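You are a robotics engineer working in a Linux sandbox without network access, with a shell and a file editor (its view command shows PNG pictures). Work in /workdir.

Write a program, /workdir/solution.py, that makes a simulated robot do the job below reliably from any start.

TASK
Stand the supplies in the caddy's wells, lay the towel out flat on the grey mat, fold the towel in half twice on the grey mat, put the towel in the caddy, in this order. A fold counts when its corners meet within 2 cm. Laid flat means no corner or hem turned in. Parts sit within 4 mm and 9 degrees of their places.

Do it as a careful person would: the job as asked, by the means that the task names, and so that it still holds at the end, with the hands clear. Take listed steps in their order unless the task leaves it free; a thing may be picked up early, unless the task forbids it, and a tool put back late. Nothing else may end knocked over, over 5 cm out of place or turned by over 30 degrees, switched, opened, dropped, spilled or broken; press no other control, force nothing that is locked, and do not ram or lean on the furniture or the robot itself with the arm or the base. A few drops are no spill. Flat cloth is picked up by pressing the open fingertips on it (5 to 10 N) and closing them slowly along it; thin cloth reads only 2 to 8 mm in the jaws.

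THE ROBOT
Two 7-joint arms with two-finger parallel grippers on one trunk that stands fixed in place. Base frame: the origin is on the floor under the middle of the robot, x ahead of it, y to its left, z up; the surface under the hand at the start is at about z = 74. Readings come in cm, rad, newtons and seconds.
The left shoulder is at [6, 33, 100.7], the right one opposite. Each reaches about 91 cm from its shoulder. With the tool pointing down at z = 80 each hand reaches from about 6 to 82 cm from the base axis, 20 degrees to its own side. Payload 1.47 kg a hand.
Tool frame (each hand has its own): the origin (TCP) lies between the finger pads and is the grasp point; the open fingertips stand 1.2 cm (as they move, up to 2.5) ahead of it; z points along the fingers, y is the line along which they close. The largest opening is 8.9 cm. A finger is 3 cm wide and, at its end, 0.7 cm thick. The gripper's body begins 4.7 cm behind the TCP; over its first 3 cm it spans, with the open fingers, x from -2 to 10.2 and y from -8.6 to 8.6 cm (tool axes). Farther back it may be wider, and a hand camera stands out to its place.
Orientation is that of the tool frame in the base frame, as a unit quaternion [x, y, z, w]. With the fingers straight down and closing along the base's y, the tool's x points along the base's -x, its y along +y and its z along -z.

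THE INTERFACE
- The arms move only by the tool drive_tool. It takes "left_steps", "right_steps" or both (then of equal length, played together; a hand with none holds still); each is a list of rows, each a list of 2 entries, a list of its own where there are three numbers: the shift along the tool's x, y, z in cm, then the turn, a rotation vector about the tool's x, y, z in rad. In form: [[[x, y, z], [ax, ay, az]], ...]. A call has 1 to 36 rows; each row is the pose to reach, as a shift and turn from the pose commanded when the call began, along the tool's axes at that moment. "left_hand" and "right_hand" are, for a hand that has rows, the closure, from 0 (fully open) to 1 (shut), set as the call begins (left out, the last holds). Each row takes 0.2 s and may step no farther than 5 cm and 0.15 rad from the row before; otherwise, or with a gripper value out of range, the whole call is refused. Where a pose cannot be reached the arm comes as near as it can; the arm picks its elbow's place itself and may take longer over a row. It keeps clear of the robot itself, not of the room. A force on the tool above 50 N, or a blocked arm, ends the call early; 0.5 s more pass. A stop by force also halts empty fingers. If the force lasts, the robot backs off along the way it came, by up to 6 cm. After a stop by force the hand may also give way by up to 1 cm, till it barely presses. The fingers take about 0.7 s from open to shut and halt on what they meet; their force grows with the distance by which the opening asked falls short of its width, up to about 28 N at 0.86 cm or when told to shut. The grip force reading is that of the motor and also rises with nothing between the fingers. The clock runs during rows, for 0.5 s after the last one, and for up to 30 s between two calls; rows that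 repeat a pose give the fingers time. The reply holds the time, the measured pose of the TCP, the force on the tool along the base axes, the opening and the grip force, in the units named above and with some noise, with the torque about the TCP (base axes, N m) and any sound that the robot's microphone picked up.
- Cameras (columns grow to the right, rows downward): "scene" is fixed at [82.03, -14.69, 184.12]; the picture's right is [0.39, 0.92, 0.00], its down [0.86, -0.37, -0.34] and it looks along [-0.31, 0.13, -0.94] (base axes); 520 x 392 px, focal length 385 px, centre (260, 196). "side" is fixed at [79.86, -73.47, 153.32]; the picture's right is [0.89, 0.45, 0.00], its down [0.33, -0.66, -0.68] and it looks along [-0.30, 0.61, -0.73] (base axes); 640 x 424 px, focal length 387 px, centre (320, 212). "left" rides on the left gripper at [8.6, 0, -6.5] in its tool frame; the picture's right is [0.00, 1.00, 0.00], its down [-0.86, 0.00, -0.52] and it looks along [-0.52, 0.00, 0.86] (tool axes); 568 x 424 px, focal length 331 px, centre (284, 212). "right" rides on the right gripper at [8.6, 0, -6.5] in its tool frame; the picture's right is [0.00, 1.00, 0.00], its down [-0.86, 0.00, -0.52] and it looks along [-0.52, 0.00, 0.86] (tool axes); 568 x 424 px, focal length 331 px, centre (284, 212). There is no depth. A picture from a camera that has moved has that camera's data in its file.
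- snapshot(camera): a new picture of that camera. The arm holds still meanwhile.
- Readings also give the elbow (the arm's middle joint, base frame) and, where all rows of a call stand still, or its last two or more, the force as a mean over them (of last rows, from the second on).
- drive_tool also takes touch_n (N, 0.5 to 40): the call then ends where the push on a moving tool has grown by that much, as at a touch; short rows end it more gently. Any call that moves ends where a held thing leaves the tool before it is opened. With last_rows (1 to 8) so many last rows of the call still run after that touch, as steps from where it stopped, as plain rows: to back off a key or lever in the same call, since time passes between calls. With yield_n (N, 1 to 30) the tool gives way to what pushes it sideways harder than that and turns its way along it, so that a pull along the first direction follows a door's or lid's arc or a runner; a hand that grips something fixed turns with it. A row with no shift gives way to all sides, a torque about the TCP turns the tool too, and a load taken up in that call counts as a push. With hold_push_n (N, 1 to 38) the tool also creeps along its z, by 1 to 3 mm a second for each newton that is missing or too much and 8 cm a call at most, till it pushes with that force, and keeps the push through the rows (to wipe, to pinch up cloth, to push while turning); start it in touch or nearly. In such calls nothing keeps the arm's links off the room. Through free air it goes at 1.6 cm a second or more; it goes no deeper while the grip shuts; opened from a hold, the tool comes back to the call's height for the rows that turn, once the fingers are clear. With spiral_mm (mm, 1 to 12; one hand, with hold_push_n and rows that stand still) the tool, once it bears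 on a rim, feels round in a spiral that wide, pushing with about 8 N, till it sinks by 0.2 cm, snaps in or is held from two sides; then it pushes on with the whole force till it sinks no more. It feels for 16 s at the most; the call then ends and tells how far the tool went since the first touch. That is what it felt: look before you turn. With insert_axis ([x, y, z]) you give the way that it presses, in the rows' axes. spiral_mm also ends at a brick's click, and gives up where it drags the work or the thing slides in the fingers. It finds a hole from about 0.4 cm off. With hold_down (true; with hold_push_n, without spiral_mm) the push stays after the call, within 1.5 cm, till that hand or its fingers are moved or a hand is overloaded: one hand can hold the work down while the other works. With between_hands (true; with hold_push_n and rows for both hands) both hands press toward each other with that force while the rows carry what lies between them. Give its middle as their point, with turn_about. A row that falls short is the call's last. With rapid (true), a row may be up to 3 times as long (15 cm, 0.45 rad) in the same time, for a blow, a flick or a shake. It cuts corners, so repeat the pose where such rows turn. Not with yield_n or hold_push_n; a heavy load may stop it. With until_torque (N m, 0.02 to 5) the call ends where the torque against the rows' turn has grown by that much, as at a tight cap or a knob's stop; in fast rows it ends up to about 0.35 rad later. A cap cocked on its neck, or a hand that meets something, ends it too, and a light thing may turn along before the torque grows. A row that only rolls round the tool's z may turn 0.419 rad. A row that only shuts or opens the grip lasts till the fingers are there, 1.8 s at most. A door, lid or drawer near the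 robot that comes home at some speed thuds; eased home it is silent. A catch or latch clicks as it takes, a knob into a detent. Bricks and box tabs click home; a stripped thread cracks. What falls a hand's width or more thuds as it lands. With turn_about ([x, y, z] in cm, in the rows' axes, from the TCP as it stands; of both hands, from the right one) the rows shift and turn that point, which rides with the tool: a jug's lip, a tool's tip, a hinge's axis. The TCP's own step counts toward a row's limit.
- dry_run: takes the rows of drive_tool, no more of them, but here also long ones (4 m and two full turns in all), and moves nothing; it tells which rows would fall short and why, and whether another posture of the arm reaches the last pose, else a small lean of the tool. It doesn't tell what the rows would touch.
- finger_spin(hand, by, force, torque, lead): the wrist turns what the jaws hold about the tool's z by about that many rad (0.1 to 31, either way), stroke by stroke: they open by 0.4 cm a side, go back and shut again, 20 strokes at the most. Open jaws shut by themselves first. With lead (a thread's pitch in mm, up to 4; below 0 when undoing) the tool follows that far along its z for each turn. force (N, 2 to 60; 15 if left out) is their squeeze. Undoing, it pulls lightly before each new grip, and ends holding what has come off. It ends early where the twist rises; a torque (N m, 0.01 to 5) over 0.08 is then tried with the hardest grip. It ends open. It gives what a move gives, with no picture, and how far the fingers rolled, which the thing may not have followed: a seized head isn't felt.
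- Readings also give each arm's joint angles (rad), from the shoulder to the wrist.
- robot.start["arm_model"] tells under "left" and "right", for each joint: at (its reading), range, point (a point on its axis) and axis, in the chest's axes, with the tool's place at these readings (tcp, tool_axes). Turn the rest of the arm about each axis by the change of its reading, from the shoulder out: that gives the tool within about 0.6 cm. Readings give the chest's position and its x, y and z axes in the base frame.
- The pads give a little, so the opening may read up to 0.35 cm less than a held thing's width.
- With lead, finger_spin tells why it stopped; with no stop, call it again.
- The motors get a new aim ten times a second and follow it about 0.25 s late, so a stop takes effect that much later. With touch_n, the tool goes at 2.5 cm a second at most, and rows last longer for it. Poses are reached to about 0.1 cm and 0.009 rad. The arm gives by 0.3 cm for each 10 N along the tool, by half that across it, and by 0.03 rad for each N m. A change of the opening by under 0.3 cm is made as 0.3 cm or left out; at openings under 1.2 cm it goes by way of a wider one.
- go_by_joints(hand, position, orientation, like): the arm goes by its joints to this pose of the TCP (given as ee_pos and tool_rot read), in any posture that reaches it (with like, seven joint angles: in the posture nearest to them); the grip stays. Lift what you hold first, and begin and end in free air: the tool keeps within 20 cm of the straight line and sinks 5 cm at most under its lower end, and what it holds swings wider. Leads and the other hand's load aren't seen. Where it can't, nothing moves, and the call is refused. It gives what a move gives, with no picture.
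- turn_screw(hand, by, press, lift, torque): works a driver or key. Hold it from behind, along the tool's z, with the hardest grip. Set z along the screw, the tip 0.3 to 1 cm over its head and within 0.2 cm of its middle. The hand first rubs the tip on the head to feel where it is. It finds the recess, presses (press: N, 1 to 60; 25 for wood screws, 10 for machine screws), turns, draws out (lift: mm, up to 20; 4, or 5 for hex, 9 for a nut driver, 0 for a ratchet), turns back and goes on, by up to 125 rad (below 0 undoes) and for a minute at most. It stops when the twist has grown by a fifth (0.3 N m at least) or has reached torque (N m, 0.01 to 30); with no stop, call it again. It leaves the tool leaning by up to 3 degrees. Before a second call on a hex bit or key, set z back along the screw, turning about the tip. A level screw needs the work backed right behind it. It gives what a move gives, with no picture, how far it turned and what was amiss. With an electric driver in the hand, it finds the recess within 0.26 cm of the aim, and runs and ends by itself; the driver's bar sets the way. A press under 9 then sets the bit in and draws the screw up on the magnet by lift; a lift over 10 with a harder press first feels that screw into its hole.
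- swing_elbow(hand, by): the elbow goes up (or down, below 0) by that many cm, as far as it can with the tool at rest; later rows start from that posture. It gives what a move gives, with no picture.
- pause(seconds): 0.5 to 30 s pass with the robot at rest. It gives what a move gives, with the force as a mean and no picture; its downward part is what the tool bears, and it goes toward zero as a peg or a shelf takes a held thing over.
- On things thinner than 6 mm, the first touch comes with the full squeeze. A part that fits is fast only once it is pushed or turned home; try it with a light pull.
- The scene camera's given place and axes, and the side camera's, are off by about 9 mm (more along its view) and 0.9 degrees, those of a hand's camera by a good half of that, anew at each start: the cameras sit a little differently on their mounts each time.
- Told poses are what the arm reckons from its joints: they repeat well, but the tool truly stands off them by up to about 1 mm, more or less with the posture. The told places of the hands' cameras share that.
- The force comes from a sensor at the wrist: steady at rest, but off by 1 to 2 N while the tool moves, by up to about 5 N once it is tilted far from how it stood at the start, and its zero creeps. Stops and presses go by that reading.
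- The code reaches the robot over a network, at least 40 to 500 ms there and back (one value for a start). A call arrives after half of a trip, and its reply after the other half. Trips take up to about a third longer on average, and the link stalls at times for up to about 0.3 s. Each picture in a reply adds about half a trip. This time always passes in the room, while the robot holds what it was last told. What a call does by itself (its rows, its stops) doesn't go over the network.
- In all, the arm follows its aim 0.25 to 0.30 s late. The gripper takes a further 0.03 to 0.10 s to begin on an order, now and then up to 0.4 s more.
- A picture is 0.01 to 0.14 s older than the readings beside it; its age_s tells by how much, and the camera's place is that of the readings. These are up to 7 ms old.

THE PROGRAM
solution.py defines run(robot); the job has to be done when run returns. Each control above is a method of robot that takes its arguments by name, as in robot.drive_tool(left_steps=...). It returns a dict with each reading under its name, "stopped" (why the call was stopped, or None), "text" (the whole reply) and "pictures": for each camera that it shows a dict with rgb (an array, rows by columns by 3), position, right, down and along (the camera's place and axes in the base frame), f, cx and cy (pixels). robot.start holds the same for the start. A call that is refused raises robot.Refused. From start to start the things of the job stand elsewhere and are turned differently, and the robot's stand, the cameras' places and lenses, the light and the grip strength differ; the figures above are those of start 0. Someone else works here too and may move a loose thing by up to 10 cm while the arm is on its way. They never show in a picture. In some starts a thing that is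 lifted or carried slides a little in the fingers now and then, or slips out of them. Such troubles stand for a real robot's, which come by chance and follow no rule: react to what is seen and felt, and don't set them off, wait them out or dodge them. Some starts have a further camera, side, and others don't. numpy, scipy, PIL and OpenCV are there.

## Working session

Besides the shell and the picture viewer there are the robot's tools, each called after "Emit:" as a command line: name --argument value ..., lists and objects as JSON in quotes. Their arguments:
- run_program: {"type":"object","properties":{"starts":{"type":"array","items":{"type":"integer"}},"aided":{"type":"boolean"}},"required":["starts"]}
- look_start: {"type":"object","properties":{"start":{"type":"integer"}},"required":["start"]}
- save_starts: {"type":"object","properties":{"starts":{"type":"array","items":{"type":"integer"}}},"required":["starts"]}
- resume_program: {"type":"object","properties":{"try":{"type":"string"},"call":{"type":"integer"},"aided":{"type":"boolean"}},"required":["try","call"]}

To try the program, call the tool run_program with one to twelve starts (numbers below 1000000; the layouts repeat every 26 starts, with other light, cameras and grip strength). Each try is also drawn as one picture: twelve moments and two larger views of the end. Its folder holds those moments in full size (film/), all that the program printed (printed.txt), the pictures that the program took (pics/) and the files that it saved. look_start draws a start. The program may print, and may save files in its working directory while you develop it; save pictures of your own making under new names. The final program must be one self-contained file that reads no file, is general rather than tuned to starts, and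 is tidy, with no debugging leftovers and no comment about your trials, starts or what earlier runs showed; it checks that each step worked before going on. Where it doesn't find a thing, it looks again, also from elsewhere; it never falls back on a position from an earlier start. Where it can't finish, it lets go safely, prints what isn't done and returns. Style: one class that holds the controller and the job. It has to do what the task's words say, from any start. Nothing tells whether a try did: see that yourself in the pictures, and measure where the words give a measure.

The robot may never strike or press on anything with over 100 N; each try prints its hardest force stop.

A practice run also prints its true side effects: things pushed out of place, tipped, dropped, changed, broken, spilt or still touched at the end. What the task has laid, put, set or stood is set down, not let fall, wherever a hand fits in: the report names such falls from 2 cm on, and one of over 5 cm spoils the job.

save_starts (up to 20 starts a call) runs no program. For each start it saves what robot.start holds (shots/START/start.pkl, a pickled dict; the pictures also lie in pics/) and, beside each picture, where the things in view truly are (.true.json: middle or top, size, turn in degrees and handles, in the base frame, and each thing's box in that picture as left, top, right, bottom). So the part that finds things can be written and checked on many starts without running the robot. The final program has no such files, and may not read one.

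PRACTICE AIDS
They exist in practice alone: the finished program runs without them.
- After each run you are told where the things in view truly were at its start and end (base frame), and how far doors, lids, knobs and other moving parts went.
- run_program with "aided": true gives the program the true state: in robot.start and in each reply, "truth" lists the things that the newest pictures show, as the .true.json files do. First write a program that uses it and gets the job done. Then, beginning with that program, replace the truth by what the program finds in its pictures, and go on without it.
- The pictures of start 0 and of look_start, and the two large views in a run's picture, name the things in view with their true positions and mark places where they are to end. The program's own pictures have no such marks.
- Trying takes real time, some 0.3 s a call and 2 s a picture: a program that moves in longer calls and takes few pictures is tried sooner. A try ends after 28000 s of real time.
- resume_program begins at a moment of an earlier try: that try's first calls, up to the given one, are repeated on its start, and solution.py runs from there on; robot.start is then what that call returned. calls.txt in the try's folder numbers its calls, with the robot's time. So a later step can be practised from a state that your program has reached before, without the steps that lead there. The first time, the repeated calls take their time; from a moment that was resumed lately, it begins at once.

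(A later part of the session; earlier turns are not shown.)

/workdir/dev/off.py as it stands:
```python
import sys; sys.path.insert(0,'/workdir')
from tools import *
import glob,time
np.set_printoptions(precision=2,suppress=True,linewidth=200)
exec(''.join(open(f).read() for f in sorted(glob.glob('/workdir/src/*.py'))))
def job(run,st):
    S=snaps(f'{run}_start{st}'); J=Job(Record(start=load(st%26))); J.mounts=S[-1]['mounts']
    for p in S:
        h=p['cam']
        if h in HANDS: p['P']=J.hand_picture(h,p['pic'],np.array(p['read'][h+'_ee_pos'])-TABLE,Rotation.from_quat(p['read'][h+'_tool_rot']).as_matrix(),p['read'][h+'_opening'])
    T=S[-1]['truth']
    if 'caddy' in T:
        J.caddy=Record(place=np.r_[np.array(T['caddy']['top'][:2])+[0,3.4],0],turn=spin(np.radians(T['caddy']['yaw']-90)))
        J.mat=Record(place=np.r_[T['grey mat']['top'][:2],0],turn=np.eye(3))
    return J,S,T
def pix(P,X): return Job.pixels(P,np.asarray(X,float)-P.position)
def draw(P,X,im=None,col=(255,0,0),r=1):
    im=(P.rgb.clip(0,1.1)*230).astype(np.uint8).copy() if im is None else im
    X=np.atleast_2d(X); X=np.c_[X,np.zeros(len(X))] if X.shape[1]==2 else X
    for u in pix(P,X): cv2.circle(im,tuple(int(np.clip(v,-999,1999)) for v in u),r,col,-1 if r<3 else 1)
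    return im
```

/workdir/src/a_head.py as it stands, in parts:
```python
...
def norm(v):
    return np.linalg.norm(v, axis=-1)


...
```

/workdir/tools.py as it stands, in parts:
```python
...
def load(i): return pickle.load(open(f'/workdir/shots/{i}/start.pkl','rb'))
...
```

```bash
cd /workdir && cat src/f_fold.py; cat dev/hooks.py dev/tell.py dev/run_log.py; cat sh2.py; cat /tmp/ev.sh
```

```text
    # ---------------------------------------------------------------- folding and stowing

    def swing(self, ends, height, low, outwards, layers=1, back=np.zeros(2)):
        """Leads held hems over in an arc to (corner, offset) each; looks at the corners on the way.

        Of a towel that has been drawn back by lifting, the arc's first half is left out.
        """
        starts = {hand: self.pose(hand) + spot(back, 0, 0) for hand in ends}
        legs = ((0.1, 0.55), (0.3, 0.95), (0.5, 1), (0.7, 0.9), (0.7, 0.9))[2 * int(back.any()):]

        def arc(hand, legs):
            goal = np.add(*ends[hand])
            floor = low + 1.2 * norm(self.reach(hand, spot(goal, 2, 0))[4:])
            return [spot(starts[hand][:2] + (goal - starts[hand][:2]) * share, max(height * rise, floor), starts[hand][3])
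                    for share, rise in legs]

        if not self.carry({hand: arc(hand, legs) for hand in ends}, 2.5):
            return False
        for hand, outward in zip(ends, outwards):
            corner = self.spot_corner(hand, ends[hand][0], outward, 3 + 0.15 * norm(back), layers)
            ends[hand] = ends[hand][0] if corner is None else corner, ends[hand][1]
        if not self.move({hand: arc(hand, ((0.9, 0.55), (1, 0), (1, 0))) for hand in ends}, 2.5):
            return False
        self.release(*ends)
        return True

    def fold_once(self, flat):
        """Both hands lay the near hem on the far one.

        The top layer goes a little to the left, as the outer one takes the longer way in the next fold.
        A far hem that is out of reach is first drawn nearer, by lifting the near one.
        """
        if not self.take_edge(flat.corners[:2], inset=0.8, opening=3.0):
            return False
        along = unit(flat.corners[2] - flat.corners[3])
        ahead, ends, back = across(along) * self.side, {}, np.zeros(2)
        beyond = flat.local[3, 0] - max(self.farthest(83.5, flat.local[3, 1]), -5.5)
        if beyond > 1.5:
            back = -beyond * ahead
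            self.move({hand: [self.pose(hand) + UP * (3 + 1.2 * beyond)] for hand in HANDS}, 2.5)
        for hand, corner in ((self.other, flat.corners[3]), (self.main, flat.corners[2])):
            bite, tab = self.bites[hand], 0.45 if hand == "left" else 0.9
            ends[hand] = corner + back, (bite @ along - 0.85 * self.side) * along - (bite @ ahead + tab) * ahead
        return self.swing(ends, 7, 2, (unit(ahead - along), unit(ahead + along)), back=back)

    def far_side(self, shape):
        """A folded shape's far corners, right and left, and its directions to the left and ahead."""
        near, far = shape.corners[:2][::-self.side], shape.corners[2:][::self.side]
        left = unit(near[1] - near[0] + far[1] - far[0])
        return *far, left, -across(left)

    def fold_again(self, strip):
        """One hand lays the strip's right end on its left end."""
        first, last, left, ahead = self.far_side(strip)
        self.use(self.main)
        if not self.take_corner(self.main, first, left, -ahead, inset=0.8, opening=3.2, tilt=0.15, aside=6, layers=2):
            return False
        bite = self.bites[self.main]
        offset = (bite @ ahead) * ahead - (bite @ left + 0.9) * left
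        return self.swing({self.main: (last, offset)}, 10, 2.5, [unit(ahead + left)], 2)

    def folded(self, shape, length, width, short=2.3):
        """Looks at the towel where that shape lay; gives its new shape if it has that size, else None."""
        shape = self.measure(self.survey(shape.corners.mean(0), 22 + 0.6 * length))
        excess = shape.sides - [length, width, length, width]
        return shape if -short < excess.min() and excess.max() < 2 and shape.bows.max() < 1.7 else None

    def fold(self, flat):
        """Folds the towel in half twice; gives the stack's shape, or None."""
        strip = self.fold_once(flat) and self.folded(flat, 40.2, 15.6, 1.3)
        return strip and self.fold_again(strip) and self.folded(strip, 20.3, 16)

    def clear_stack(self, stack):
        """Slides the stack from the caddy, by a fingertip on its crease, until open fingers fit at its corners."""
        for _ in range(3):
            right, corner, left, ahead = self.far_side(stack)
            if self.is_free(spot(corner - 2 * (left + ahead), 0, angle(left + ahead)), WIDE + 1):
                return stack
            hand, xy = self.main, right + 3 * left - 8 * ahead
            pose = self.reach(hand, spot(xy, 0.5, self.bearing(hand, xy) + np.pi))
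            self.use(hand)
            if self.hover(hand, pose + UP * 5, 0):
                self.go(hand, pose + UP * 3, pose, step=1, touch_n=3)
                row = np.r_[-left, 0] @ self.axes(hand)
                self.drive({hand: [[(row * run).tolist(), [0, 0, 0]] for run in (0, 1, 2, 3, 3)]}, hold_push_n=3)
                self.rise(hand, 8)
            before, stack = stack, self.folded(stack, 20.3, 16)
            if not stack or (stack.sides - before.sides).max() > 0.8:
                break
        return None

    def take_stack(self, hand, corner, inward):
        """Gathers all four corners: the fingertips stand on the mat at both sides of them, and shut."""
        yaw, side = self.easy(hand, corner, angle(inward)), across(inward)
        for width in (8.2, 7.4, 6.6, 5.8):
            if not self.hover(hand, spot(corner + 2.5 * inward, 7, yaw), WIDE):
                break
            seen = self.outline(self.picture(hand), 1.0)
            near = seen.points[seen.real & (norm(seen.points - corner) < 9)]
            if len(near) < 20:
                break
            near = near[np.argsort(near @ inward)]
            low, high = np.minimum.accumulate(near @ side), np.maximum.accumulate(near @ side)
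            k = np.searchsorted(high - low, width) - 1
            corner = near[0]
            middle = inward * (near[k] @ inward - 1.5) + side * (low[k] + high[k]) / 2
            grip = self.reach(hand, spot(middle, 0, yaw), -inward)
            grip[2] = abs(attitude(yaw, grip[4:])[2, :2]) @ [1.5, 5] - 1.25
            self.go(hand, grip + UP * 4, grip + UP * 1.5, grip + UP * 0.3, touch_n=5)
            self.hold([hand], 3, hold_push_n=4)
            if self.pose(hand)[2] > grip[2] + 0.55:
                continue
            for opening in (7.5, 6, 4, 0):
                self.hold([hand], 2, opening, hold_push_n=4)
            self.go(hand, grip + UP * 4, spot(grip[:2] + 4 * inward, 7, yaw), step=2)
            if self.has_cloth(hand) and not self.shows_loose_layer(hand):
                return True
            self.go(hand, grip + UP * 3, step=2)
            self.release(hand, opening=self.opening(hand) + 2.5)
        return False

    def shows_loose_layer(self, hand):
        """Whether cloth shows just ahead of the shut fingertips."""
        pic, ahead = self.picture(hand), box((2.2, 3), np.linspace(-0.6, 0.6, 7), (TIP,))
        rays = self.tcp(hand) + ahead @ self.axes(hand).T - pic.position
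        return np.nan_to_num(self.sample(pic, "blue", rays[:, :2] / -rays[:, 2:])).mean() > 0.2

    def stow(self, stack):
        """Hangs the stack from its corners, turns it a quarter and draws it down into the bin."""
        self.look_at_caddy()
        stack = self.clear_stack(stack)
        if not stack:
            return False
        _, corner, left, ahead = self.far_side(stack)
        hand, inward = "left" if norm(corner - SHOULDER["left"][:2]) < 69 else "right", -unit(left + ahead)
        self.use(hand)
        if not self.take_stack(hand, corner, inward):
            return False
        yaw = self.pose(hand)[3]
        turned = yaw + wrap(angle(self.caddy.turn[:, 0]) - angle(ahead) - np.pi / 2)

        def over_bin(run, height):
            return spot(self.in_caddy(8.3 - 0.79 * run, BIN_Y - 6 + 0.61 * run), height, turned)

        up = spot(corner + 20 * inward, 22, yaw), spot(corner + 24 * inward, 30, yaw)
        if not self.carry({hand: [*up, over_bin(20, 31)]}, 3, settle=4):
            return False
        pic = self.picture(hand)
        pic.hidden |= cv2.dilate((self.likeness(pic, "blue") > 0.3).astype(np.uint8), np.ones((9, 9), np.uint8)) > 0
        self.follow_caddy([pic])
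        down = over_bin(20, 28), over_bin(20, 24), over_bin(14, 18), over_bin(3, 3.5), over_bin(0, 1)
        if not self.carry({hand: down}, 2):
            return False
        for opening in (2.5, 3.7):
            self.hold([hand], 2, opening)
        self.release(hand, opening=4.8)
        return self.lies_in_bin(self.look_at_caddy())

    def lies_in_bin(self, pic):
        """Whether the stack lies neatly in the bin; a corner that has strayed notches its outline."""
        seen = self.outline(pic, 2, 8.5)
        local = np.float32((seen.points - self.in_caddy(0, BIN_Y)[:2]) @ self.caddy.turn[:2, :2])
        hull, corner = cv2.convexHull(local), local[norm(local - [10, -8]) < 7]
        notch = max((cv2.pointPolygonTest(hull, point, True) for point in corner.tolist()), default=0)
        self.stowings += 1
        neat = notch < 0.55 + 0.4 * self.stowings or self.rounds < ROUNDS / 2
        return neat and 200 < seen.area < 400 and (abs(local) < [13.5, 11.5]).all()

    # ---------------------------------------------------------------- the job

    def stow_towel(self):
        """Spreads, folds and stows the towel; begins anew when one of these goes wrong."""
        self.find_mat()
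        xy = self.in_caddy(28, -5)
        while True:
            self.done = 1
            flat = self.spread(xy)
            self.done = 2
            stack = self.fold(flat)
            self.done += bool(stack)
            if stack and self.stow(stack):
                return
            self.drop_towel()
            xy = self.on_mat(*self.bed)

    def run(self):
        try:
            self.prepare()
            self.stand_supplies()
            self.stow_towel()
            for name in self.empty_wells(self.look_at_caddy()):
                print(f"Not done: the {name} no longer shows in its well.")
        except (RuntimeError, self.robot.Refused) as trouble:
            print(f"Not done: {', '.join(STEPS[self.done:])} ({trouble}).")
            self.let_go()
        for hand in HANDS:
            self.park(hand)


def run(robot):
    Job(robot).run()


import pickle, time, traceback
np.set_printoptions(precision=2, suppress=True, linewidth=220)
_log = open('log.txt', 'w', buffering=1)
def log(*a): print(*a, file=_log)
def _short(v):
    if isinstance(v, Record):
        if hasattr(v, 'rgb'): return 'pic'
        return '{' + ' '.join(f'{k}={_short(x)}' for k, x in vars(v).items() if k not in ('parts', 'hull')) + '}'
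    if isinstance(v, np.ndarray):
        if v.shape == (3, 3): return f'(yaw{np.degrees(angle(v[:,0])):.0f} z{v[:,2]})'
        return str(v) if v.size < 13 else f'array{v.shape}'
    if isinstance(v, (list, tuple)): return '[' + ','.join(_short(x) for x in v[:5]) + ']'
    if isinstance(v, float): return f'{v:.2f}'
    return str(v)[:40]
class TimeUp(Exception): pass
class Dev(Job):
    cap = 1e9
    def __init__(s, robot):
        s.truth = {}; s.n = 0; s.t0 = time.time(); s.depth = 0; s.notes = []
        super().__init__(robot); s.note(robot.start)
        snap = robot.snapshot
        class R:
            Refused = robot.Refused; start = robot.start
            def __getattr__(_, k): return getattr(robot, k)
            def snapshot(_, camera):
                rep = snap(camera=camera); s.note(rep)
                tag = '/'.join([f.name for f in traceback.extract_stack() if f.name not in ('picture', 'look', 'snapshot', 'w', '<listcomp>', '<genexpr>')][-2:])
                pic = dict(rep['pictures'][camera]); pic['rgb'] = cv2.imencode('.png', pic['rgb'])[1]
                pickle.dump(dict(pic=pic, cam=camera, truth=s.truth, tag=tag, mounts=s.mounts, read={k: v for k, v in s.now.items() if k not in ('pictures', 'truth')}), open(f'snap{s.n:03d}_{camera}.pkl', 'wb'))
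                log(' ' * s.depth, 'SNAP', s.n, camera, tag, f'wall={time.time()-s.t0:.0f}', s.tow() if s.mat is not None else ''); s.n += 1
                return rep
        s.robot = R()
    def tow(s):
        t = s.truth.get('towel')
        return '' if not t else f"{(np.array(t['own_corners'])-np.r_[s.mat.place[:2],74]).ravel().round(1)} {t['lies_open']}"
    def note(s, rep):
        for t in rep.get('truth', []) or []: s.truth[t['name']] = t
    def drive(s, steps, opening=None, **kw):
        if s.now['t'] > s.cap: raise TimeUp()
        ok = super().drive(steps, opening, **kw); s.note(s.now)
        for h in steps: log(' ' * s.depth, f'drive {h[0]} n={len(steps[h])} t={s.now["t"]:.0f} o={_short(opening)}>{s.opening(h)}', s.pose(h), 'F', np.array(s.now[h + '_ft_force']), 'q', np.array(s.now[h + '_joint angles']).round(1), *kw, (s.now['stopped'] or '')[:110])
        if s.now['stopped'] and 'limit' in s.now['stopped']: s.notes.append('FORCE')
        return ok
    def move(s, ways, *a, **kw):
        ok = super().move(ways, *a, **kw)
        if not ok and not s.now['stopped']: log('SHORT', {h: w[-1] for h, w in ways.items()}, [l for l in s.now['text'].split('\n') if 'reach' in l]); s.notes.append('short')
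        return ok
def trace(*names):
    for name in names:
        def wrapit(f, name):
            def w(s, *a, **kw):
                log(' ' * s.depth + '>' + name, *[_short(x) for x in a if not (isinstance(x, Record) and hasattr(x, 'parts'))]); s.depth += 1
                try: r = f(s, *a, **kw)
                finally: s.depth -= 1
                t = s.truth.get(a[0]) if a and isinstance(a[0], str) else None
                log(' ' * s.depth + '<' + name, _short(r), *(['TRUE', t['centre'], t['yaw'], t['tilt']] if t else []))
                return r
            return w
        if hasattr(Dev, name): setattr(Dev, name, wrapit(getattr(Dev, name), name))
trace('clear_stack','take_heap','lay_long','hem_line','hover','take_stack','shows_loose_layer','folded','shows_seated','lies_in_bin','find_diagonal','find_long_hem','lay','measure','spot_corner','pinch','take_corner','stretch','drop_towel','spread','fold_once','fold_again','stow','set_mount', 'search', 'locate', 'fit', 'examine', 'hunt', 'plan', 'pick', 'put', 'looks_seated', 'stand_supply', 'go_by_joints', 'let_go')

def quick(j):
    """calibrate, find caddy and mat"""
    j.prepare(); j.find_caddy(); j.find_mat(); log('BED',j.bed)
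def side_snap(j):
    j.robot.snapshot(camera='side' if 'side' in j.robot.start['pictures'] else 'scene')
def C4(j): return np.array(j.truth['towel']['own_corners'])-TABLE
def rel(j):
    C=C4(j); o=j.order; D=C[o]-np.r_[C[o[0],:2],0]
    return ' '.join(f'{x:.1f},{y:.1f}' for x,y,z in D[1:])+f' z{C[:,2].max():.1f} R{norm(C[:,None,:2]-C[:,:2]).max():.1f}'
def say(*a): print(*a,end=' ',flush=True)
def after(j,name,f):
    g=getattr(j,name)
    def w(*a,**k):
        r=g(*a,**k); f(r,*a,**k); return r
    setattr(j,name,w)
def tell(j):
    aided='truth' in j.robot.start
    op=lambda: f"{100*j.truth['towel']['lies_open']:.0f}" if aided else ''
    after(j,'stand_supplies',lambda r: say(f'sup t={j.now["t"]:.0f}'))
    after(j,'empty_wells',lambda r,p: r and say('EMPTY',r))
    after(j,'lay_long',lambda r,*a: say('L' if r else 'L!'))
    after(j,'take_corner',lambda r,h,*a,**k: r or say('c!'+h[0]))
    after(j,'stretch',lambda r,*a: r or say('w0'))
    after(j,'hem_line',lambda r,*a: say(f'h{r:.0f}'))
    after(j,'lay',lambda r,toward,steep=False: say(('T' if toward else 'S' if steep else 'A')+('' if r else '!')))
    after(j,'is_flat',lambda r,s: say(op()+('f' if r else 'n')))
    after(j,'drop_towel',lambda r: say(f'DROP{j.now["t"]:.0f}'))
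    def flat(r,xy):
        if r:
            say(f't={j.now["t"]:.0f}',(r.local.mean(0)-j.bed).round(1))
            if aided:
                C=C4(j); idx=[np.argmin(norm(C[:,:2]-c)) for c in r.corners]
                R,Lf=([1,2],[0,3]) if j.side>0 else ([0,3],[1,2])
                j.order=[idx[Lf[1]],idx[Lf[0]],idx[R[0]],idx[R[1]]]
    after(j,'spread',flat)
    def folded(r,shape,length,width,*a):
        if aided:
            C,o=C4(j),j.order
            say('\n f1 '+' '.join('%.1f,%.1f'%tuple((C[o[a]]-C[o[b]])[:2]) for a,b in ((1,0),(2,3))) if length>30 else '| f2 '+rel(j))
        say('ok' if r else 'BAD')
    after(j,'folded',folded)
    hasattr(j,'shows_loose_layer') and after(j,'shows_loose_layer',lambda r,h: say(f'left{int(r)} o{j.opening(h)}'))
    after(j,'pinch',lambda r,h,p,o,sw=None: sw is None or say(f'o{j.opening(h)}'))
    hasattr(j,'take_stack') and after(j,'take_stack',lambda r,*a: say('G' if r else 'G!'))
    def inbin(r,pic):
        seen=j.outline(pic,2,8.5); local=(seen.points-j.in_caddy(0,BIN_Y)[:2])@j.caddy.turn[:2,:2]
        say('\n bin',r,rel(j) if aided else '',f'a{seen.area:.0f}',local.min(0).round(1),local.max(0).round(1),f't={j.now["t"]:.0f}\n')
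    after(j,'lies_in_bin',inbin)
    after(j,'clear_stack',lambda r,s: r is s or say('slid',r and rel(j) if aided else ''))
def run(robot):
    j=Dev(robot); tell(j); j.cap=1650
    try: j.run()
    except TimeUp: say('TIME')
    print({n:j.notes.count(n) for n in set(j.notes)})
import sys
from tools import *
# usage: sh2.py RUN start:i,j,k start:i,j  [scale] [cols]
run=sys.argv[1]; ims=[]; lab=[]; rest=[a for a in sys.argv[2:] if ':' not in a]
for a in sys.argv[2:]:
    if ':' in a:
        st,idx=a.split(':'); S=snaps(f'{run}_start{st}')
        for t in idx.split(','):
            if t.lstrip('-').isdigit(): P=[(int(t)%len(S))]
            elif '..' in t: P=range(int(t.split('..')[0]),min(len(S),int(t.split('..')[1])+1))
            else:
                P=[i for i,p in enumerate(S) if t.split('#')[0] in p['tag']]
                if '#' in t: P=P[int(t.split('#')[1]):][:1]
            for i in P:
                im=marked(S[i]); ims.append(im[:,20:588] if im.shape[1]==640 else im); lab.append(f'{st}/{i}')
sheet(ims,int(rest[1]) if len(rest)>1 else 4,'v/a.png',float(rest[0]) if rest else .6,lab)
grep -nE "SHORT|<take_corner False|<spot_corner None|<pinch False|<hover False|<go_by_joints False|<lay False|<stretch 0|>drop_towel|<lay_long|limit|SNAP.*(survey|find_long_hem)" runs/$1/log.txt | awk -v s=$2 '/lay_long/{c=1} c' | sed 's/array//g; s/  */ /g; s/wall=.*//; s/out of reach, approached as far as the arm can: //' | cut -c1-210 | head -${2:-50}
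```

```bash
cd /workdir && for s in 201 204 206 209; do echo "== $s"; cat runs/036_start$s/printed.txt; done; ls runs/036_start201 | head -20; python3 sh2.py 036 201:look_at_caddy 206:look_at_caddy 204:look_at_caddy 0.6 5
```

```text
== 201
sup t=227 n L h5 h1 S f t=398 [2.9 0.6] ok o0.59 ok left0 o1.09 G 
 bin False  a318 [-16.6  -7.3] [10.6 10.5] t=520
 DROP520 n L L h6 h1 S f T f t=741 [ 0.9 -0.8] ok o0.28 o0.53 ok left0 o1.09 G 
 bin True  a298 [-8.8 -6.8] [10.6 10.5] t=868
 {}
== 204
sup t=264 n L h2 h1 S n T f t=502 [ 0.9 -0.3] ok o0.44 ok left0 o1.09 G 
 bin False  a250 [-9.2 -8.4] [10.3  8.6] t=625
 DROP625 n L L h5 h4 S f t=793 [0.6 0.4] ok o0.39 ok left0 o0.88 G 
 bin True  a279 [-8.8 -9.2] [10.2  8.1] t=917
 {}
== 206
sup t=241 n L h1 h3 A n T n A n T f T f t=698 [0.5 0.4] ok o0.32 o0.45 ok left0 o1.08 G 
 bin False  a361 [-15.2  -9.7] [11.8 10.5] t=841
 DROP841 n L L h4 h1 S f t=1028 [-0.3  1.1] ok o0.49 ok left0 o1.05 G 
 bin True  a247 [-9.6 -7.3] [10.   8.5] t=1155
 {}
== 209
sup t=415 n L h5 h1 S n T! DROP604 f t=615 [ 0.8 -0.1] ok o0.41 ok left0 o1.08 G 
 bin True  a248 [-10.1  -8.6] [10.4  8.7] t=741
 {}
calls.txt
film
film.png
log.txt
pics
printed.txt
snap000_left.pkl
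snap001_left.pkl
snap002_left.pkl
snap003_right.pkl
snap004_right.pkl
snap005_right.pkl
snap006_scene.pkl
snap007_left.pkl
snap008_left.pkl
snap009_left.pkl
snap010_left.pkl
snap011_left.pkl
snap012_left.pkl
snap013_left.pkl
```

View /workdir/v/a.png

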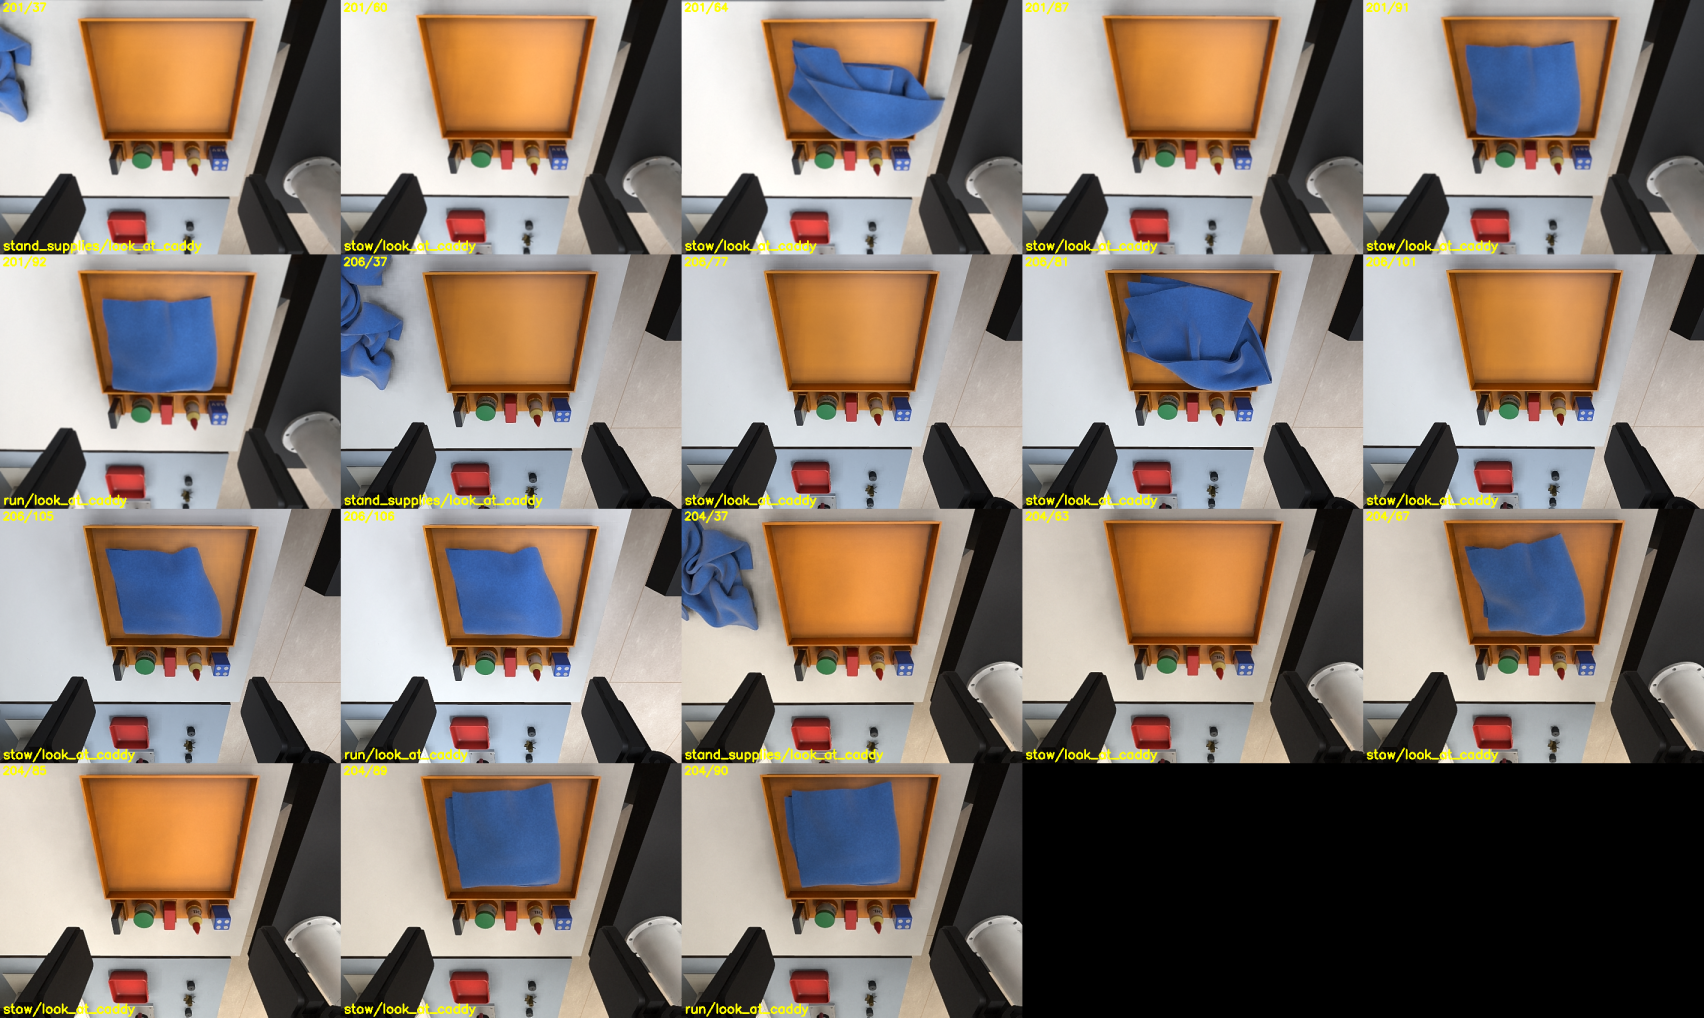

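```bash
cd /workdir && python3 sh2.py 036 201:59,61,62,63,64 201:86,88,89,90,91 206:76,78,79,80,81 206:100,102,103,104,105 0.6 5; grep -n "take_stack" -A22 runs/036_start201/log.txt | grep -E "drive|SNAP" | cut -c1-150 | head -50
```

```text
695-    drive r n=7 t=480 o=8.90>8.88 [64.6  -5.09  7.02  3.87 -0.    0.  ] F [-0.4  0.2 -0.5] q [ 0.4  0.8  0.   1.3 -0.   1.1 -0.3] 
697:   SNAP 61 right stow/take_stack wall=1180 
698-   drive r n=3 t=484 o=None>8.88 [65.27 -5.41 -0.89  3.88  0.    0.  ] F [ 0.   0.  -0.1] q [ 0.4  0.9  0.   1.3 -0.   0.9 -0.3] touch_n 
699-   drive r n=3 t=485 o=None>8.88 [65.28 -5.4  -1.18  3.88  0.    0.  ] F [-2.7 -1.4  4.3] q [ 0.4  0.9  0.   1.3 -0.   0.9 -0.3] hold_push_n 
700-   drive r n=2 t=486 o=7.50>7.39 [65.37 -5.25 -0.65  3.88  0.01  0.01] F [0.1 0.6 5.1] q [ 0.4  0.9  0.   1.4 -0.   0.9 -0.3] hold_push_n 
701-   drive r n=2 t=488 o=6>5.77 [65.46 -5.25 -0.25  3.88  0.01  0.01] F [0.3 0.6 4.9] q [ 0.4  0.9  0.   1.4 -0.   0.9 -0.3] hold_push_n 
702-   drive r n=2 t=489 o=4>3.92 [65.32 -5.16  0.03  3.88  0.01  0.01] F [0.1 2.1 4.1] q [ 0.4  0.9  0.   1.4 -0.   0.9 -0.3] hold_push_n 
703-   drive r n=2 t=492 o=0>1.09 [65.31 -5.34  0.13  3.88  0.    0.  ] F [-0.6  0.7  2.9] q [ 0.4  0.9  0.   1.4 -0.   0.9 -0.3] hold_push_n 
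704-   drive r n=5 t=493 o=None>1.09 [62.11 -8.12  6.74  3.88  0.   -0.  ] F [ 0.4  0.1 -0.3] q [ 0.4  0.6  0.   1.6 -0.   1.  -0.3] 
706:    SNAP 62 right take_stack/shows_loose_layer wall=1221 
709-  drive r n=28 t=500 o=None>0.73 [32.19 16.74 31.13  2.37 -0.    0.  ] F [ 0.   0.  -0.7] q [ 0.8  0.3  0.4  1.3 -0.1  1.5  1.9] 
710-  SNAP 63 right stow_towel/stow wall=1252 
713-  drive r n=22 t=505 o=None>0.67 [47.71  4.31  1.04  2.37 -0.01  0.  ] F [-1.2 -0.1  1.5] q [ 0.5  0.6  0.2  1.9 -0.2  0.7  1.6] 
714-  drive r n=2 t=506 o=2.50>2.49 [47.74  4.22  0.98  2.37  0.   -0.  ] F [-0.1 -0.2 -0.5] q [ 0.5  0.6  0.2  1.9 -0.2  0.7  1.6] 
715-  drive r n=2 t=507 o=3.70>3.72 [47.74  4.22  0.98  2.37  0.   -0.  ] F [ 0.  -0.6 -0.6] q [ 0.5  0.6  0.2  1.9 -0.2  0.7  1.6] 
716-  drive r n=2 t=509 o=4.80>4.79 [47.74  4.22  0.98  2.37  0.   -0.  ] F [-0.1 -0.1 -0.4] q [ 0.5  0.6  0.2  1.9 -0.2  0.7  1.6] 
717-  drive r n=5 t=510 o=None>4.79 [47.76  4.25 10.97  2.37  0.    0.  ] F [-0.2 -0.1 -0.2] q [ 0.5  0.4  0.3  1.8 -0.1  0.9  1.6] 
718-  drive r n=5 t=512 o=None>4.79 [47.87  4.23 29.93  2.37  0.   -0.  ] F [-0.1 -0.2 -0.7] q [ 0.5  0.3  0.3  1.4 -0.1  1.5  1.6] 
721-  drive l n=22 t=520 o=8.90>8.85 [39.46  7.7  25.78  1.57  0.   -0.  ] F [-0.5  0.1 -0.2] q [-0.  -0.2  0.6  2.1  0.2  1.3 -1.1] 
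722-  SNAP 64 left stow/look_at_caddy wall=1307 
1156-    drive l n=21 t=833 o=8.90>8.88 [62.2  -5.49  7.02  3.9  -0.   -0.01] F [-0.5  0.3 -0.1] q [ 0.4  0.9  0.3  1.1 -0.3  1.2  1.5] 
1158:   SNAP 88 left stow/take_stack wall=2135 
1159-   drive l n=3 t=837 o=None>8.88 [62.21 -5.72 -0.72  3.9   0.    0.  ] F [-0.6  1.2  2.5] q [ 0.4  1.   0.3  1.1 -0.3  1.   1.5] touch_n 
1160-   drive l n=3 t=838 o=None>8.88 [62.18 -5.68 -1.08  3.9   0.    0.  ] F [-0.4  0.1  0. ] q [ 0.4  1.   0.3  1.1 -0.3  1.   1.5] hold_push_n 
1161-   drive l n=2 t=840 o=7.50>7.56 [62.21 -5.67 -0.64  3.9   0.   -0.  ] F [-1.7  1.4  5.2] q [ 0.4  1.   0.3  1.1 -0.3  1.   1.5] hold_push_n 
1162-   drive l n=2 t=842 o=6>5.96 [62.23 -5.71 -0.23  3.9   0.   -0.  ] F [-0.7  0.9  4.4] q [ 0.4  1.   0.3  1.1 -0.3  1.   1.5] hold_push_n 
1163-   drive l n=2 t=843 o=4>3.81 [62.24 -5.7   0.1   3.9   0.   -0.  ] F [0.5 0.1 3.8] q [ 0.4  1.   0.3  1.1 -0.3  1.   1.5] hold_push_n 
1164-   drive l n=2 t=846 o=0>1.09 [62.2  -5.71  0.15  3.9   0.    0.  ] F [-0.4  0.7  3.6] q [ 0.4  1.   0.3  1.1 -0.3  1.   1.5] hold_push_n 
1165-   drive l n=5 t=847 o=None>1.09 [59.21 -8.51  6.91  3.9   0.    0.  ] F [0.1 0.9 0. ] q [ 0.5  0.9  0.3  1.2 -0.3  1.1  1.5] 
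1167:    SNAP 89 left take_stack/shows_loose_layer wall=2182 
1170-  drive l n=28 t=854 o=None>0.92 [31.82 16.65 30.98  2.36  0.    0.  ] F [-0.5  0.2 -1. ] q [ 0.4 -0.6  0.1  2.3  0.1  1.5 -0.3] 
1171-  SNAP 90 left stow_towel/stow wall=2212 
1174-  drive l n=22 t=859 o=None>0.95 [47.65  4.53  0.91  2.37 -0.    0.  ] F [-0.5  0.4  0.8] q [ 0.4  0.4  0.2  2.1 -0.1  0.6 -0.1] 
1175-  drive l n=2 t=860 o=2.50>2.55 [47.65  4.54  0.91  2.37 -0.    0.  ] F [-0.4  0.4  0. ] q [ 0.4  0.4  0.2  2.1 -0.1  0.6 -0.1] 
1176-  drive l n=2 t=862 o=3.70>3.64 [47.65  4.54  0.91  2.37 -0.    0.  ] F [-0.4  0.3 -0.1] q [ 0.4  0.4  0.2  2.1 -0.1  0.6 -0.1] 
1177-  drive l n=2 t=863 o=4.80>4.76 [47.65  4.54  0.91  2.37 -0.    0.  ] F [-0.4  0.3 -0.1] q [ 0.4  0.4  0.2  2.1 -0.1  0.6 -0.1] 
1178-  drive l n=5 t=864 o=None>4.76 [47.6   4.57 10.92  2.37 -0.    0.  ] F [-0.7  0.6 -0.3] q [ 0.4  0.2  0.2  2.  -0.1  0.9 -0.1] 
1179-  drive l n=13 t=868 o=8.90>8.88 [39.43  7.81 25.67  1.57 -0.    0.  ] F [-0.4  0.4 -0.3] q [ 0.4 -0.2  0.2  2.1  0.   1.2 -1. ] 
1180-  SNAP 91 left stow/look_at_caddy wall=2256 
1186- drive l n=4 t=869 o=8.90>8.88 [39.5   7.98 25.56  1.58 -0.   -0.  ] F [-0.4  0.2 -0.2] q [ 0.4 -0.2  0.2  2.1  0.1  1.2 -1. ] 
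1187- SNAP 92 left run/look_at_caddy wall=2258 
```

View /workdir/v/a.png

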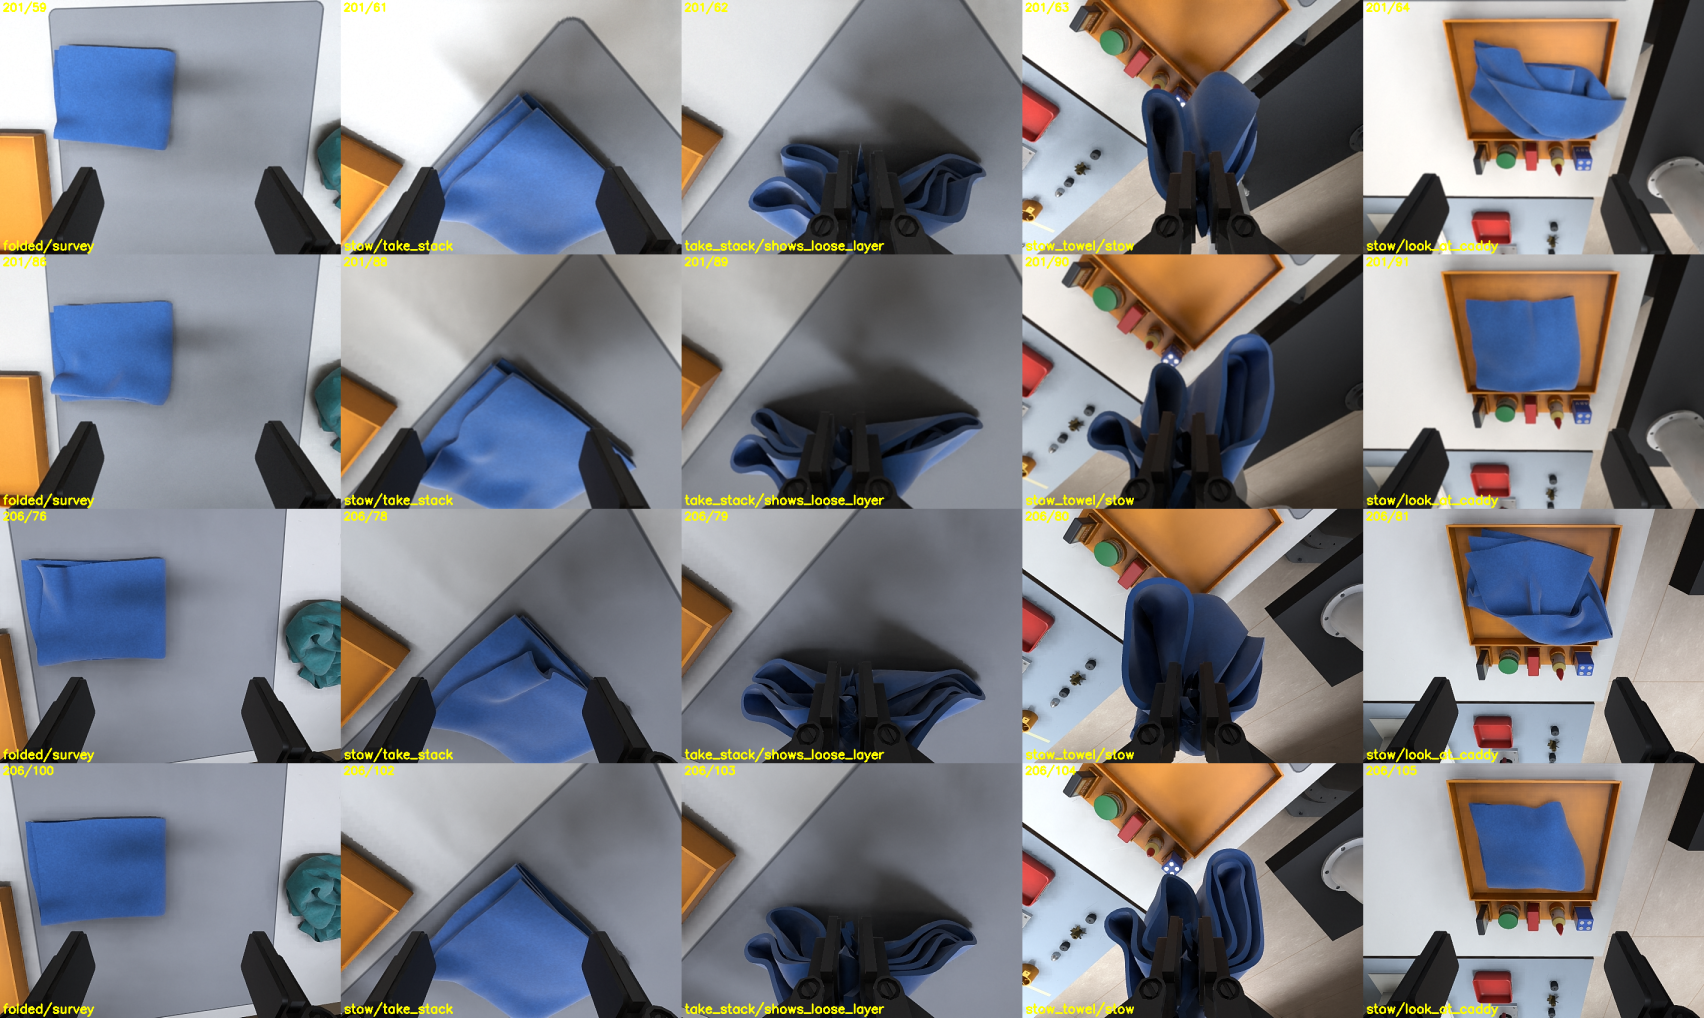

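```bash
cd /workdir && cat dev/t24.py; echo ------; cat dev/t25.py; echo -----; cat tools.py | head -60; ls runs | sed 's/_.*//' | sort | uniq -c | tail -14; for r in 028 029 030 031 032 033 034 035; do echo $r $(grep -l "take_stack" runs/${r}_*/log.txt 2>/dev/null | wc -l); done
```

```text
import re,glob,sys,numpy as np
np.set_printoptions(precision=1,suppress=True,linewidth=200)
num=lambda s: np.array([float(x) for x in re.findall(r'-?\d+\.?\d*',s)])
A,B=[],[]
for d in sorted(sum([glob.glob(f'runs/{r}_start*') for r in sys.argv[1:]],[])):
    L=re.sub(r'\n (?=\[)',' ',open(d+'/log.txt').read()); fold=False; flat=None
    for l in L.split('\n'):
        if '>folded' in l: fold=float(l.split()[-2])
        if 'SNAP' in l and '[' in l: C=num(l[l.index('['):l.index(']')]).reshape(4,3); k=l.split()[1]
        if '<measure' in l:
            g=lambda k: num(re.search(k+r'=(\[\[.*?\]\]|\[.*?\]|[\d.]+)',l).group(1))
            if not fold: flat=g('sides'); continue
            if fold>30:
                o=np.argsort(-C[:,1]); e=[]
                for p in (o[:2],o[2:]):
                    p=p[np.argsort(C[p,2])]; e.append(C[p[1],:2]-C[p[0],:2])
                if d.endswith(tuple(str(x) for x in range(200) if x%26 in (6,24,13,17))) and int(d.split('start')[1])%26 in (6,24,13,17): e=e[::-1]; 
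                A.append((max(map(np.linalg.norm,e)),d[5:].replace('_start',' '),k,np.ravel(e),g('sides')-[40.2,15.6]*2,flat-[39.6,31.3]*2,g('bows').max()))
            else: B.append((np.linalg.norm(C[:,None,:2]-C[:,:2],axis=-1).max(),d[5:].replace('_start',' '),k,g('sides')-[20.3,16]*2,g('bows')))
            fold=False
for X in (A,B):
    X.sort(key=lambda x:-x[0]); print(len(X))
    for x in X[:11]+X[11::6]: print('%.1f'%x[0],*x[1:])
print(np.percentile([a[4] for a in A],[5,50,95],axis=0)); print(np.percentile([a[3] for a in B],[5,50,95],axis=0))
------
exec(open('/workdir/dev/off.py').read())
import pickle
rows=[]
for d in sorted(sum([glob.glob(f'runs/{r}_start*') for r in sys.argv[1:]],[])):
    L=open(d+'/log.txt').read().split('\n')
    for i,l in enumerate(L):
        if '>lies_in_bin' in l:
            k=[int(x.split()[1]) for x in L[:i] if 'SNAP' in x][-1]
            p=pickle.load(open(glob.glob(f'{d}/snap{k:03d}*')[0],'rb')); h=p['cam']; p['pic']['rgb']=cv2.imdecode(p['pic']['rgb'],1); T=p['truth']
            J=Job(Record(start={})); J.mounts=p['mounts']; tcp=np.array(p['read'][h+'_ee_pos'])-TABLE; ax=Rotation.from_quat(p['read'][h+'_tool_rot']).as_matrix()
            P=J.hand_picture(h,p['pic'],tcp,ax,p['read'][h+'_opening'])
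            J.caddy=Record(place=np.r_[np.array(T['caddy']['top'][:2])+[0,3.4],0],turn=spin(np.radians(T['caddy']['yaw']-90)))
            J.mat=Record(place=J.in_caddy(0,BIN_Y),axes=np.eye(2))
            s=J.outline(P,2,8.5); pts=s.points.astype(np.float32); hull=cv2.convexHull(pts)
            dep=np.array([cv2.pointPolygonTest(hull,q.tolist(),True) for q in pts]); loc=pts-J.in_caddy(0,BIN_Y)[:2]
            near=norm(loc-[10,-8])<7
            C=np.array(T['towel']['own_corners']); R=norm(C[:,None,:2]-C[:,:2]).max(); m=J.measure(s.points)
            rows.append((R,d[5:].replace('_start',' '),'%.1f %.1f'%(dep.max(),dep[near].max()),m.sides.round(1),m.bows.round(1),m.angles.round(),int(m.area)))
for r in sorted(rows,key=lambda r:-r[0]): print('%.1f'%r[0],*r[1:])
-----
import pickle, json, glob, numpy as np, cv2
def load(i): return pickle.load(open(f'/workdir/shots/{i}/start.pkl','rb'))
def truth(i):
    d={}
    for f in sorted(glob.glob(f'/workdir/shots/{i}/pics/*.true.json')):
        for t in json.load(open(f))['things']: d[t['name']]=t
    return d
def sheet(ims,cols,name,scale=1,labels=None):
    h=max(i.shape[0] for i in ims); w=max(i.shape[1] for i in ims)
    rows=(len(ims)+cols-1)//cols
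    out=np.zeros((rows*h,cols*w,3),np.uint8)
    for k,i in enumerate(ims):
        if i.ndim==2: i=np.dstack([i]*3)
        i=np.ascontiguousarray(i.astype(np.uint8))
        if labels is not None: cv2.putText(i,str(labels[k]),(4,18),0,0.6,(255,255,0),2)
        out[k//cols*h:k//cols*h+i.shape[0],k%cols*w:k%cols*w+i.shape[1]]=i
    if scale!=1: out=cv2.resize(out,None,fx=scale,fy=scale,interpolation=cv2.INTER_AREA if scale<1 else cv2.INTER_CUBIC)
    cv2.imwrite(name,out[...,::-1])
def proj(pic,X):
    d=np.asarray(X,float)-pic['position']; z=d@pic['along']
    return np.stack([pic['cx']+pic['f']*(d@pic['right'])/z,pic['cy']+pic['f']*(d@pic['down'])/z],-1)
def snaps(run):
    S=[pickle.load(open(f,'rb')) for f in sorted(glob.glob(f'/workdir/runs/{run}/snap*.pkl'))]
    for p in S:
        if p['pic']['rgb'].ndim<3: p['pic']['rgb']=cv2.imdecode(p['pic']['rgb'],1)
    return S
def marked(p):
    im=p['pic']['rgb'].copy()
    t=p['truth'].get('towel') if p.get('truth') else None
    if t:
        for k,u in enumerate(proj(p['pic'],t['own_corners'])):
            u=tuple(int(np.clip(x,-999,999)) for x in u); cv2.circle(im,u,4,(255,0,0),1); cv2.putText(im,str(k),(u[0]+5,u[1]-5),0,.6,(255,255,0),2)
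    cv2.putText(im,str(p.get('tag','')),(5,im.shape[0]-8),0,.7,(255,255,0),2)
    return im
      1 023
      1 024
     12 025
     12 026
     12 027
     12 028
      1 029
     12 030
      1 031
     10 032
      1 033
      1 034
     12 035
     12 036
028 10
029 0
030 10
031 0
032 4
033 0
034 0
035 11
```

```bash
cd /workdir && cat dev/off.py; cat > dev/t26.py <<'E'
exec(open('/workdir/dev/off.py').read())
import pickle
rows=[]
for d in sorted(sum([glob.glob(f'runs/{r}_start*') for r in sys.argv[1:]],[])):
    prev=''
    for f in sorted(glob.glob(d+'/snap*.pkl')):
        p=pickle.load(open(f,'rb'))
        if p['tag'].endswith('take_stack') and 'take_stack' not in prev:
            T=p['truth'].get('towel')
            C=np.array(T['own_corners']) if T else None
            R=norm(C[:,None,:2]-C[:,:2]).max() if T else -1
            rows.append((R,d[5:].replace('_start',' '),f))
        prev=p['tag']
rows.sort(key=lambda r:-r[0])
pickle.dump(rows,open('/tmp/stacks.pkl','wb'))
print(len(rows),[(round(r[0],1),r[1]) for r in rows])
E
python3 dev/t26.py 028 030 032 035 036
```

```text
import sys; sys.path.insert(0,'/workdir')
from tools import *
import glob,time
np.set_printoptions(precision=2,suppress=True,linewidth=200)
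exec(''.join(open(f).read() for f in sorted(glob.glob('/workdir/src/*.py'))))
def job(run,st):
    S=snaps(f'{run}_start{st}'); J=Job(Record(start=load(st%26))); J.mounts=S[-1]['mounts']
    for p in S:
        h=p['cam']
        if h in HANDS: p['P']=J.hand_picture(h,p['pic'],np.array(p['read'][h+'_ee_pos'])-TABLE,Rotation.from_quat(p['read'][h+'_tool_rot']).as_matrix(),p['read'][h+'_opening'])
    T=S[-1]['truth']
    if 'caddy' in T:
        J.caddy=Record(place=np.r_[np.array(T['caddy']['top'][:2])+[0,3.4],0],turn=spin(np.radians(T['caddy']['yaw']-90)))
        J.mat=Record(place=np.r_[T['grey mat']['top'][:2],0],turn=np.eye(3))
    return J,S,T
def pix(P,X): return Job.pixels(P,np.asarray(X,float)-P.position)
def draw(P,X,im=None,col=(255,0,0),r=1):
    im=(P.rgb.clip(0,1.1)*230).astype(np.uint8).copy() if im is None else im
    X=np.atleast_2d(X); X=np.c_[X,np.zeros(len(X))] if X.shape[1]==2 else X
    for u in pix(P,X): cv2.circle(im,tuple(int(np.clip(v,-999,1999)) for v in u),r,col,-1 if r<3 else 1)
    return im
123 [(np.float64(4.0), '035 0'), (np.float64(4.0), '035 11'), (np.float64(4.0), '035 5'), (np.float64(3.9), '035 6'), (np.float64(3.8), '035 5'), (np.float64(3.8), '032 46'), (np.float64(3.7), '035 3'), (np.float64(3.6), '035 7'), (np.float64(3.5), '035 3'), (np.float64(3.5), '035 10'), (np.float64(3.5), '035 15'), (np.float64(3.3), '035 10'), (np.float64(3.3), '035 9'), (np.float64(3.3), '035 3'), (np.float64(3.1), '035 0'), (np.float64(2.9), '035 6'), (np.float64(2.9), '035 11'), (np.float64(2.8), '035 25'), (np.float64(2.8), '035 0'), (np.float64(2.7), '035 6'), (np.float64(2.7), '035 5'), (np.float64(2.6), '035 9'), (np.float64(2.6), '035 10'), (np.float64(2.6), '035 11'), (np.float64(2.6), '035 15'), (np.float64(2.6), '035 11'), (np.float64(2.6), '035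 129'), (np.float64(2.5), '035 5'), (np.float64(2.5), '028 128'), (np.float64(2.5), '035 3'), (np.float64(2.4), '035 9'), (np.float64(2.4), '035 15'), (np.float64(2.4), '035 3'), (np.float64(2.3), '035 3'), (np.float64(2.3), '035 10'), (np.float64(2.3), '035 5'), (np.float64(2.3), '035 9'), (np.float64(2.2), '035 0'), (np.float64(2.2), '035 10'), (np.float64(2.2), '035 15'), (np.float64(2.0), '035 7'), (np.float64(2.0), '032 20'), (np.float64(2.0), '035 10'), (np.float64(2.0), '035 9'), (np.float64(1.9), '028 115'), (np.float64(1.8), '035 11'), (np.float64(1.8), '035 6'), (np.float64(1.8), '028 122'), (np.float64(1.8), '035 5'), (np.float64(1.8), '028 128'), (np.float64(1.8), '035 9'), (np.float64(1.8), '035 7'), (np.float64(1.8), '035 129'), (np.float64(1.7), '035 15'), (np.float64(1.7), '035 0'), (np.float64(1.7), '028 119'), (np.float64(1.7), '035 7'), (np.float64(1.7), '030 176'), (np.float64(1.7), '035 6'), (np.float64(1.7), '030 150'), (np.float64(1.7), '035 15'), (np.float64(1.6), '030 142'), (np.float64(1.6), '028 143'), (np.float64(1.6), '035 11'), (np.float64(1.6), '030 142'), (np.float64(1.6), '030 131'), (np.float64(1.6), '035 11'), (np.float64(1.6), '035 9'), (np.float64(1.6), '028 120'), (np.float64(1.6), '028 122'), (np.float64(1.5), '028 108'), (np.float64(1.5), '030 154'), (np.float64(1.5), '035 6'), (np.float64(1.5), '030 134'), (np.float64(1.5), '030 169'), (np.float64(1.5), '030 154'), (np.float64(1.5), '028 115'), (np.float64(1.5), '035 6'), (np.float64(1.4), '030 169'), (np.float64(1.4), '030 131'), (np.float64(1.4), '028 112'), (np.float64(1.4), '035 25'), (np.float64(1.4), '035 7'), (np.float64(1.4), '028 116'), (np.float64(1.4), '028 127'), (np.float64(1.4), '030 136'), (np.float64(1.3), '035 5'), (np.float64(1.3), '035 3'), (np.float64(1.3), '035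 0'), (np.float64(1.3), '035 5'), (np.float64(1.3), '035 15'), (np.float64(1.3), '035 3'), (np.float64(1.3), '035 10'), (np.float64(1.3), '030 147'), (np.float64(1.2), '030 144'), (np.float64(1.2), '035 9'), (np.float64(1.2), '035 10'), (np.float64(1.2), '035 5'), (np.float64(1.1), '028 127'), (np.float64(1.1), '032 72'), (np.float64(1.1), '030 136'), (np.float64(1.0), '035 6'), (np.float64(1.0), '035 9'), (np.float64(1.0), '035 0'), (np.float64(0.9), '032 155'), (np.float64(0.9), '035 3'), (np.float64(0.7), '035 25'), (np.float64(0.7), '028 120'), (-1, '036 200'), (-1, '036 201'), (-1, '036 201'), (-1, '036 202'), (-1, '036 203'), (-1, '036 204'), (-1, '036 204'), (-1, '036 205'), (-1, '036 206'), (-1, '036 206'), (-1, '036 207'), (-1, '036 208'), (-1, '036 209'), (-1, '036 210'), (-1, '036 211')]
```

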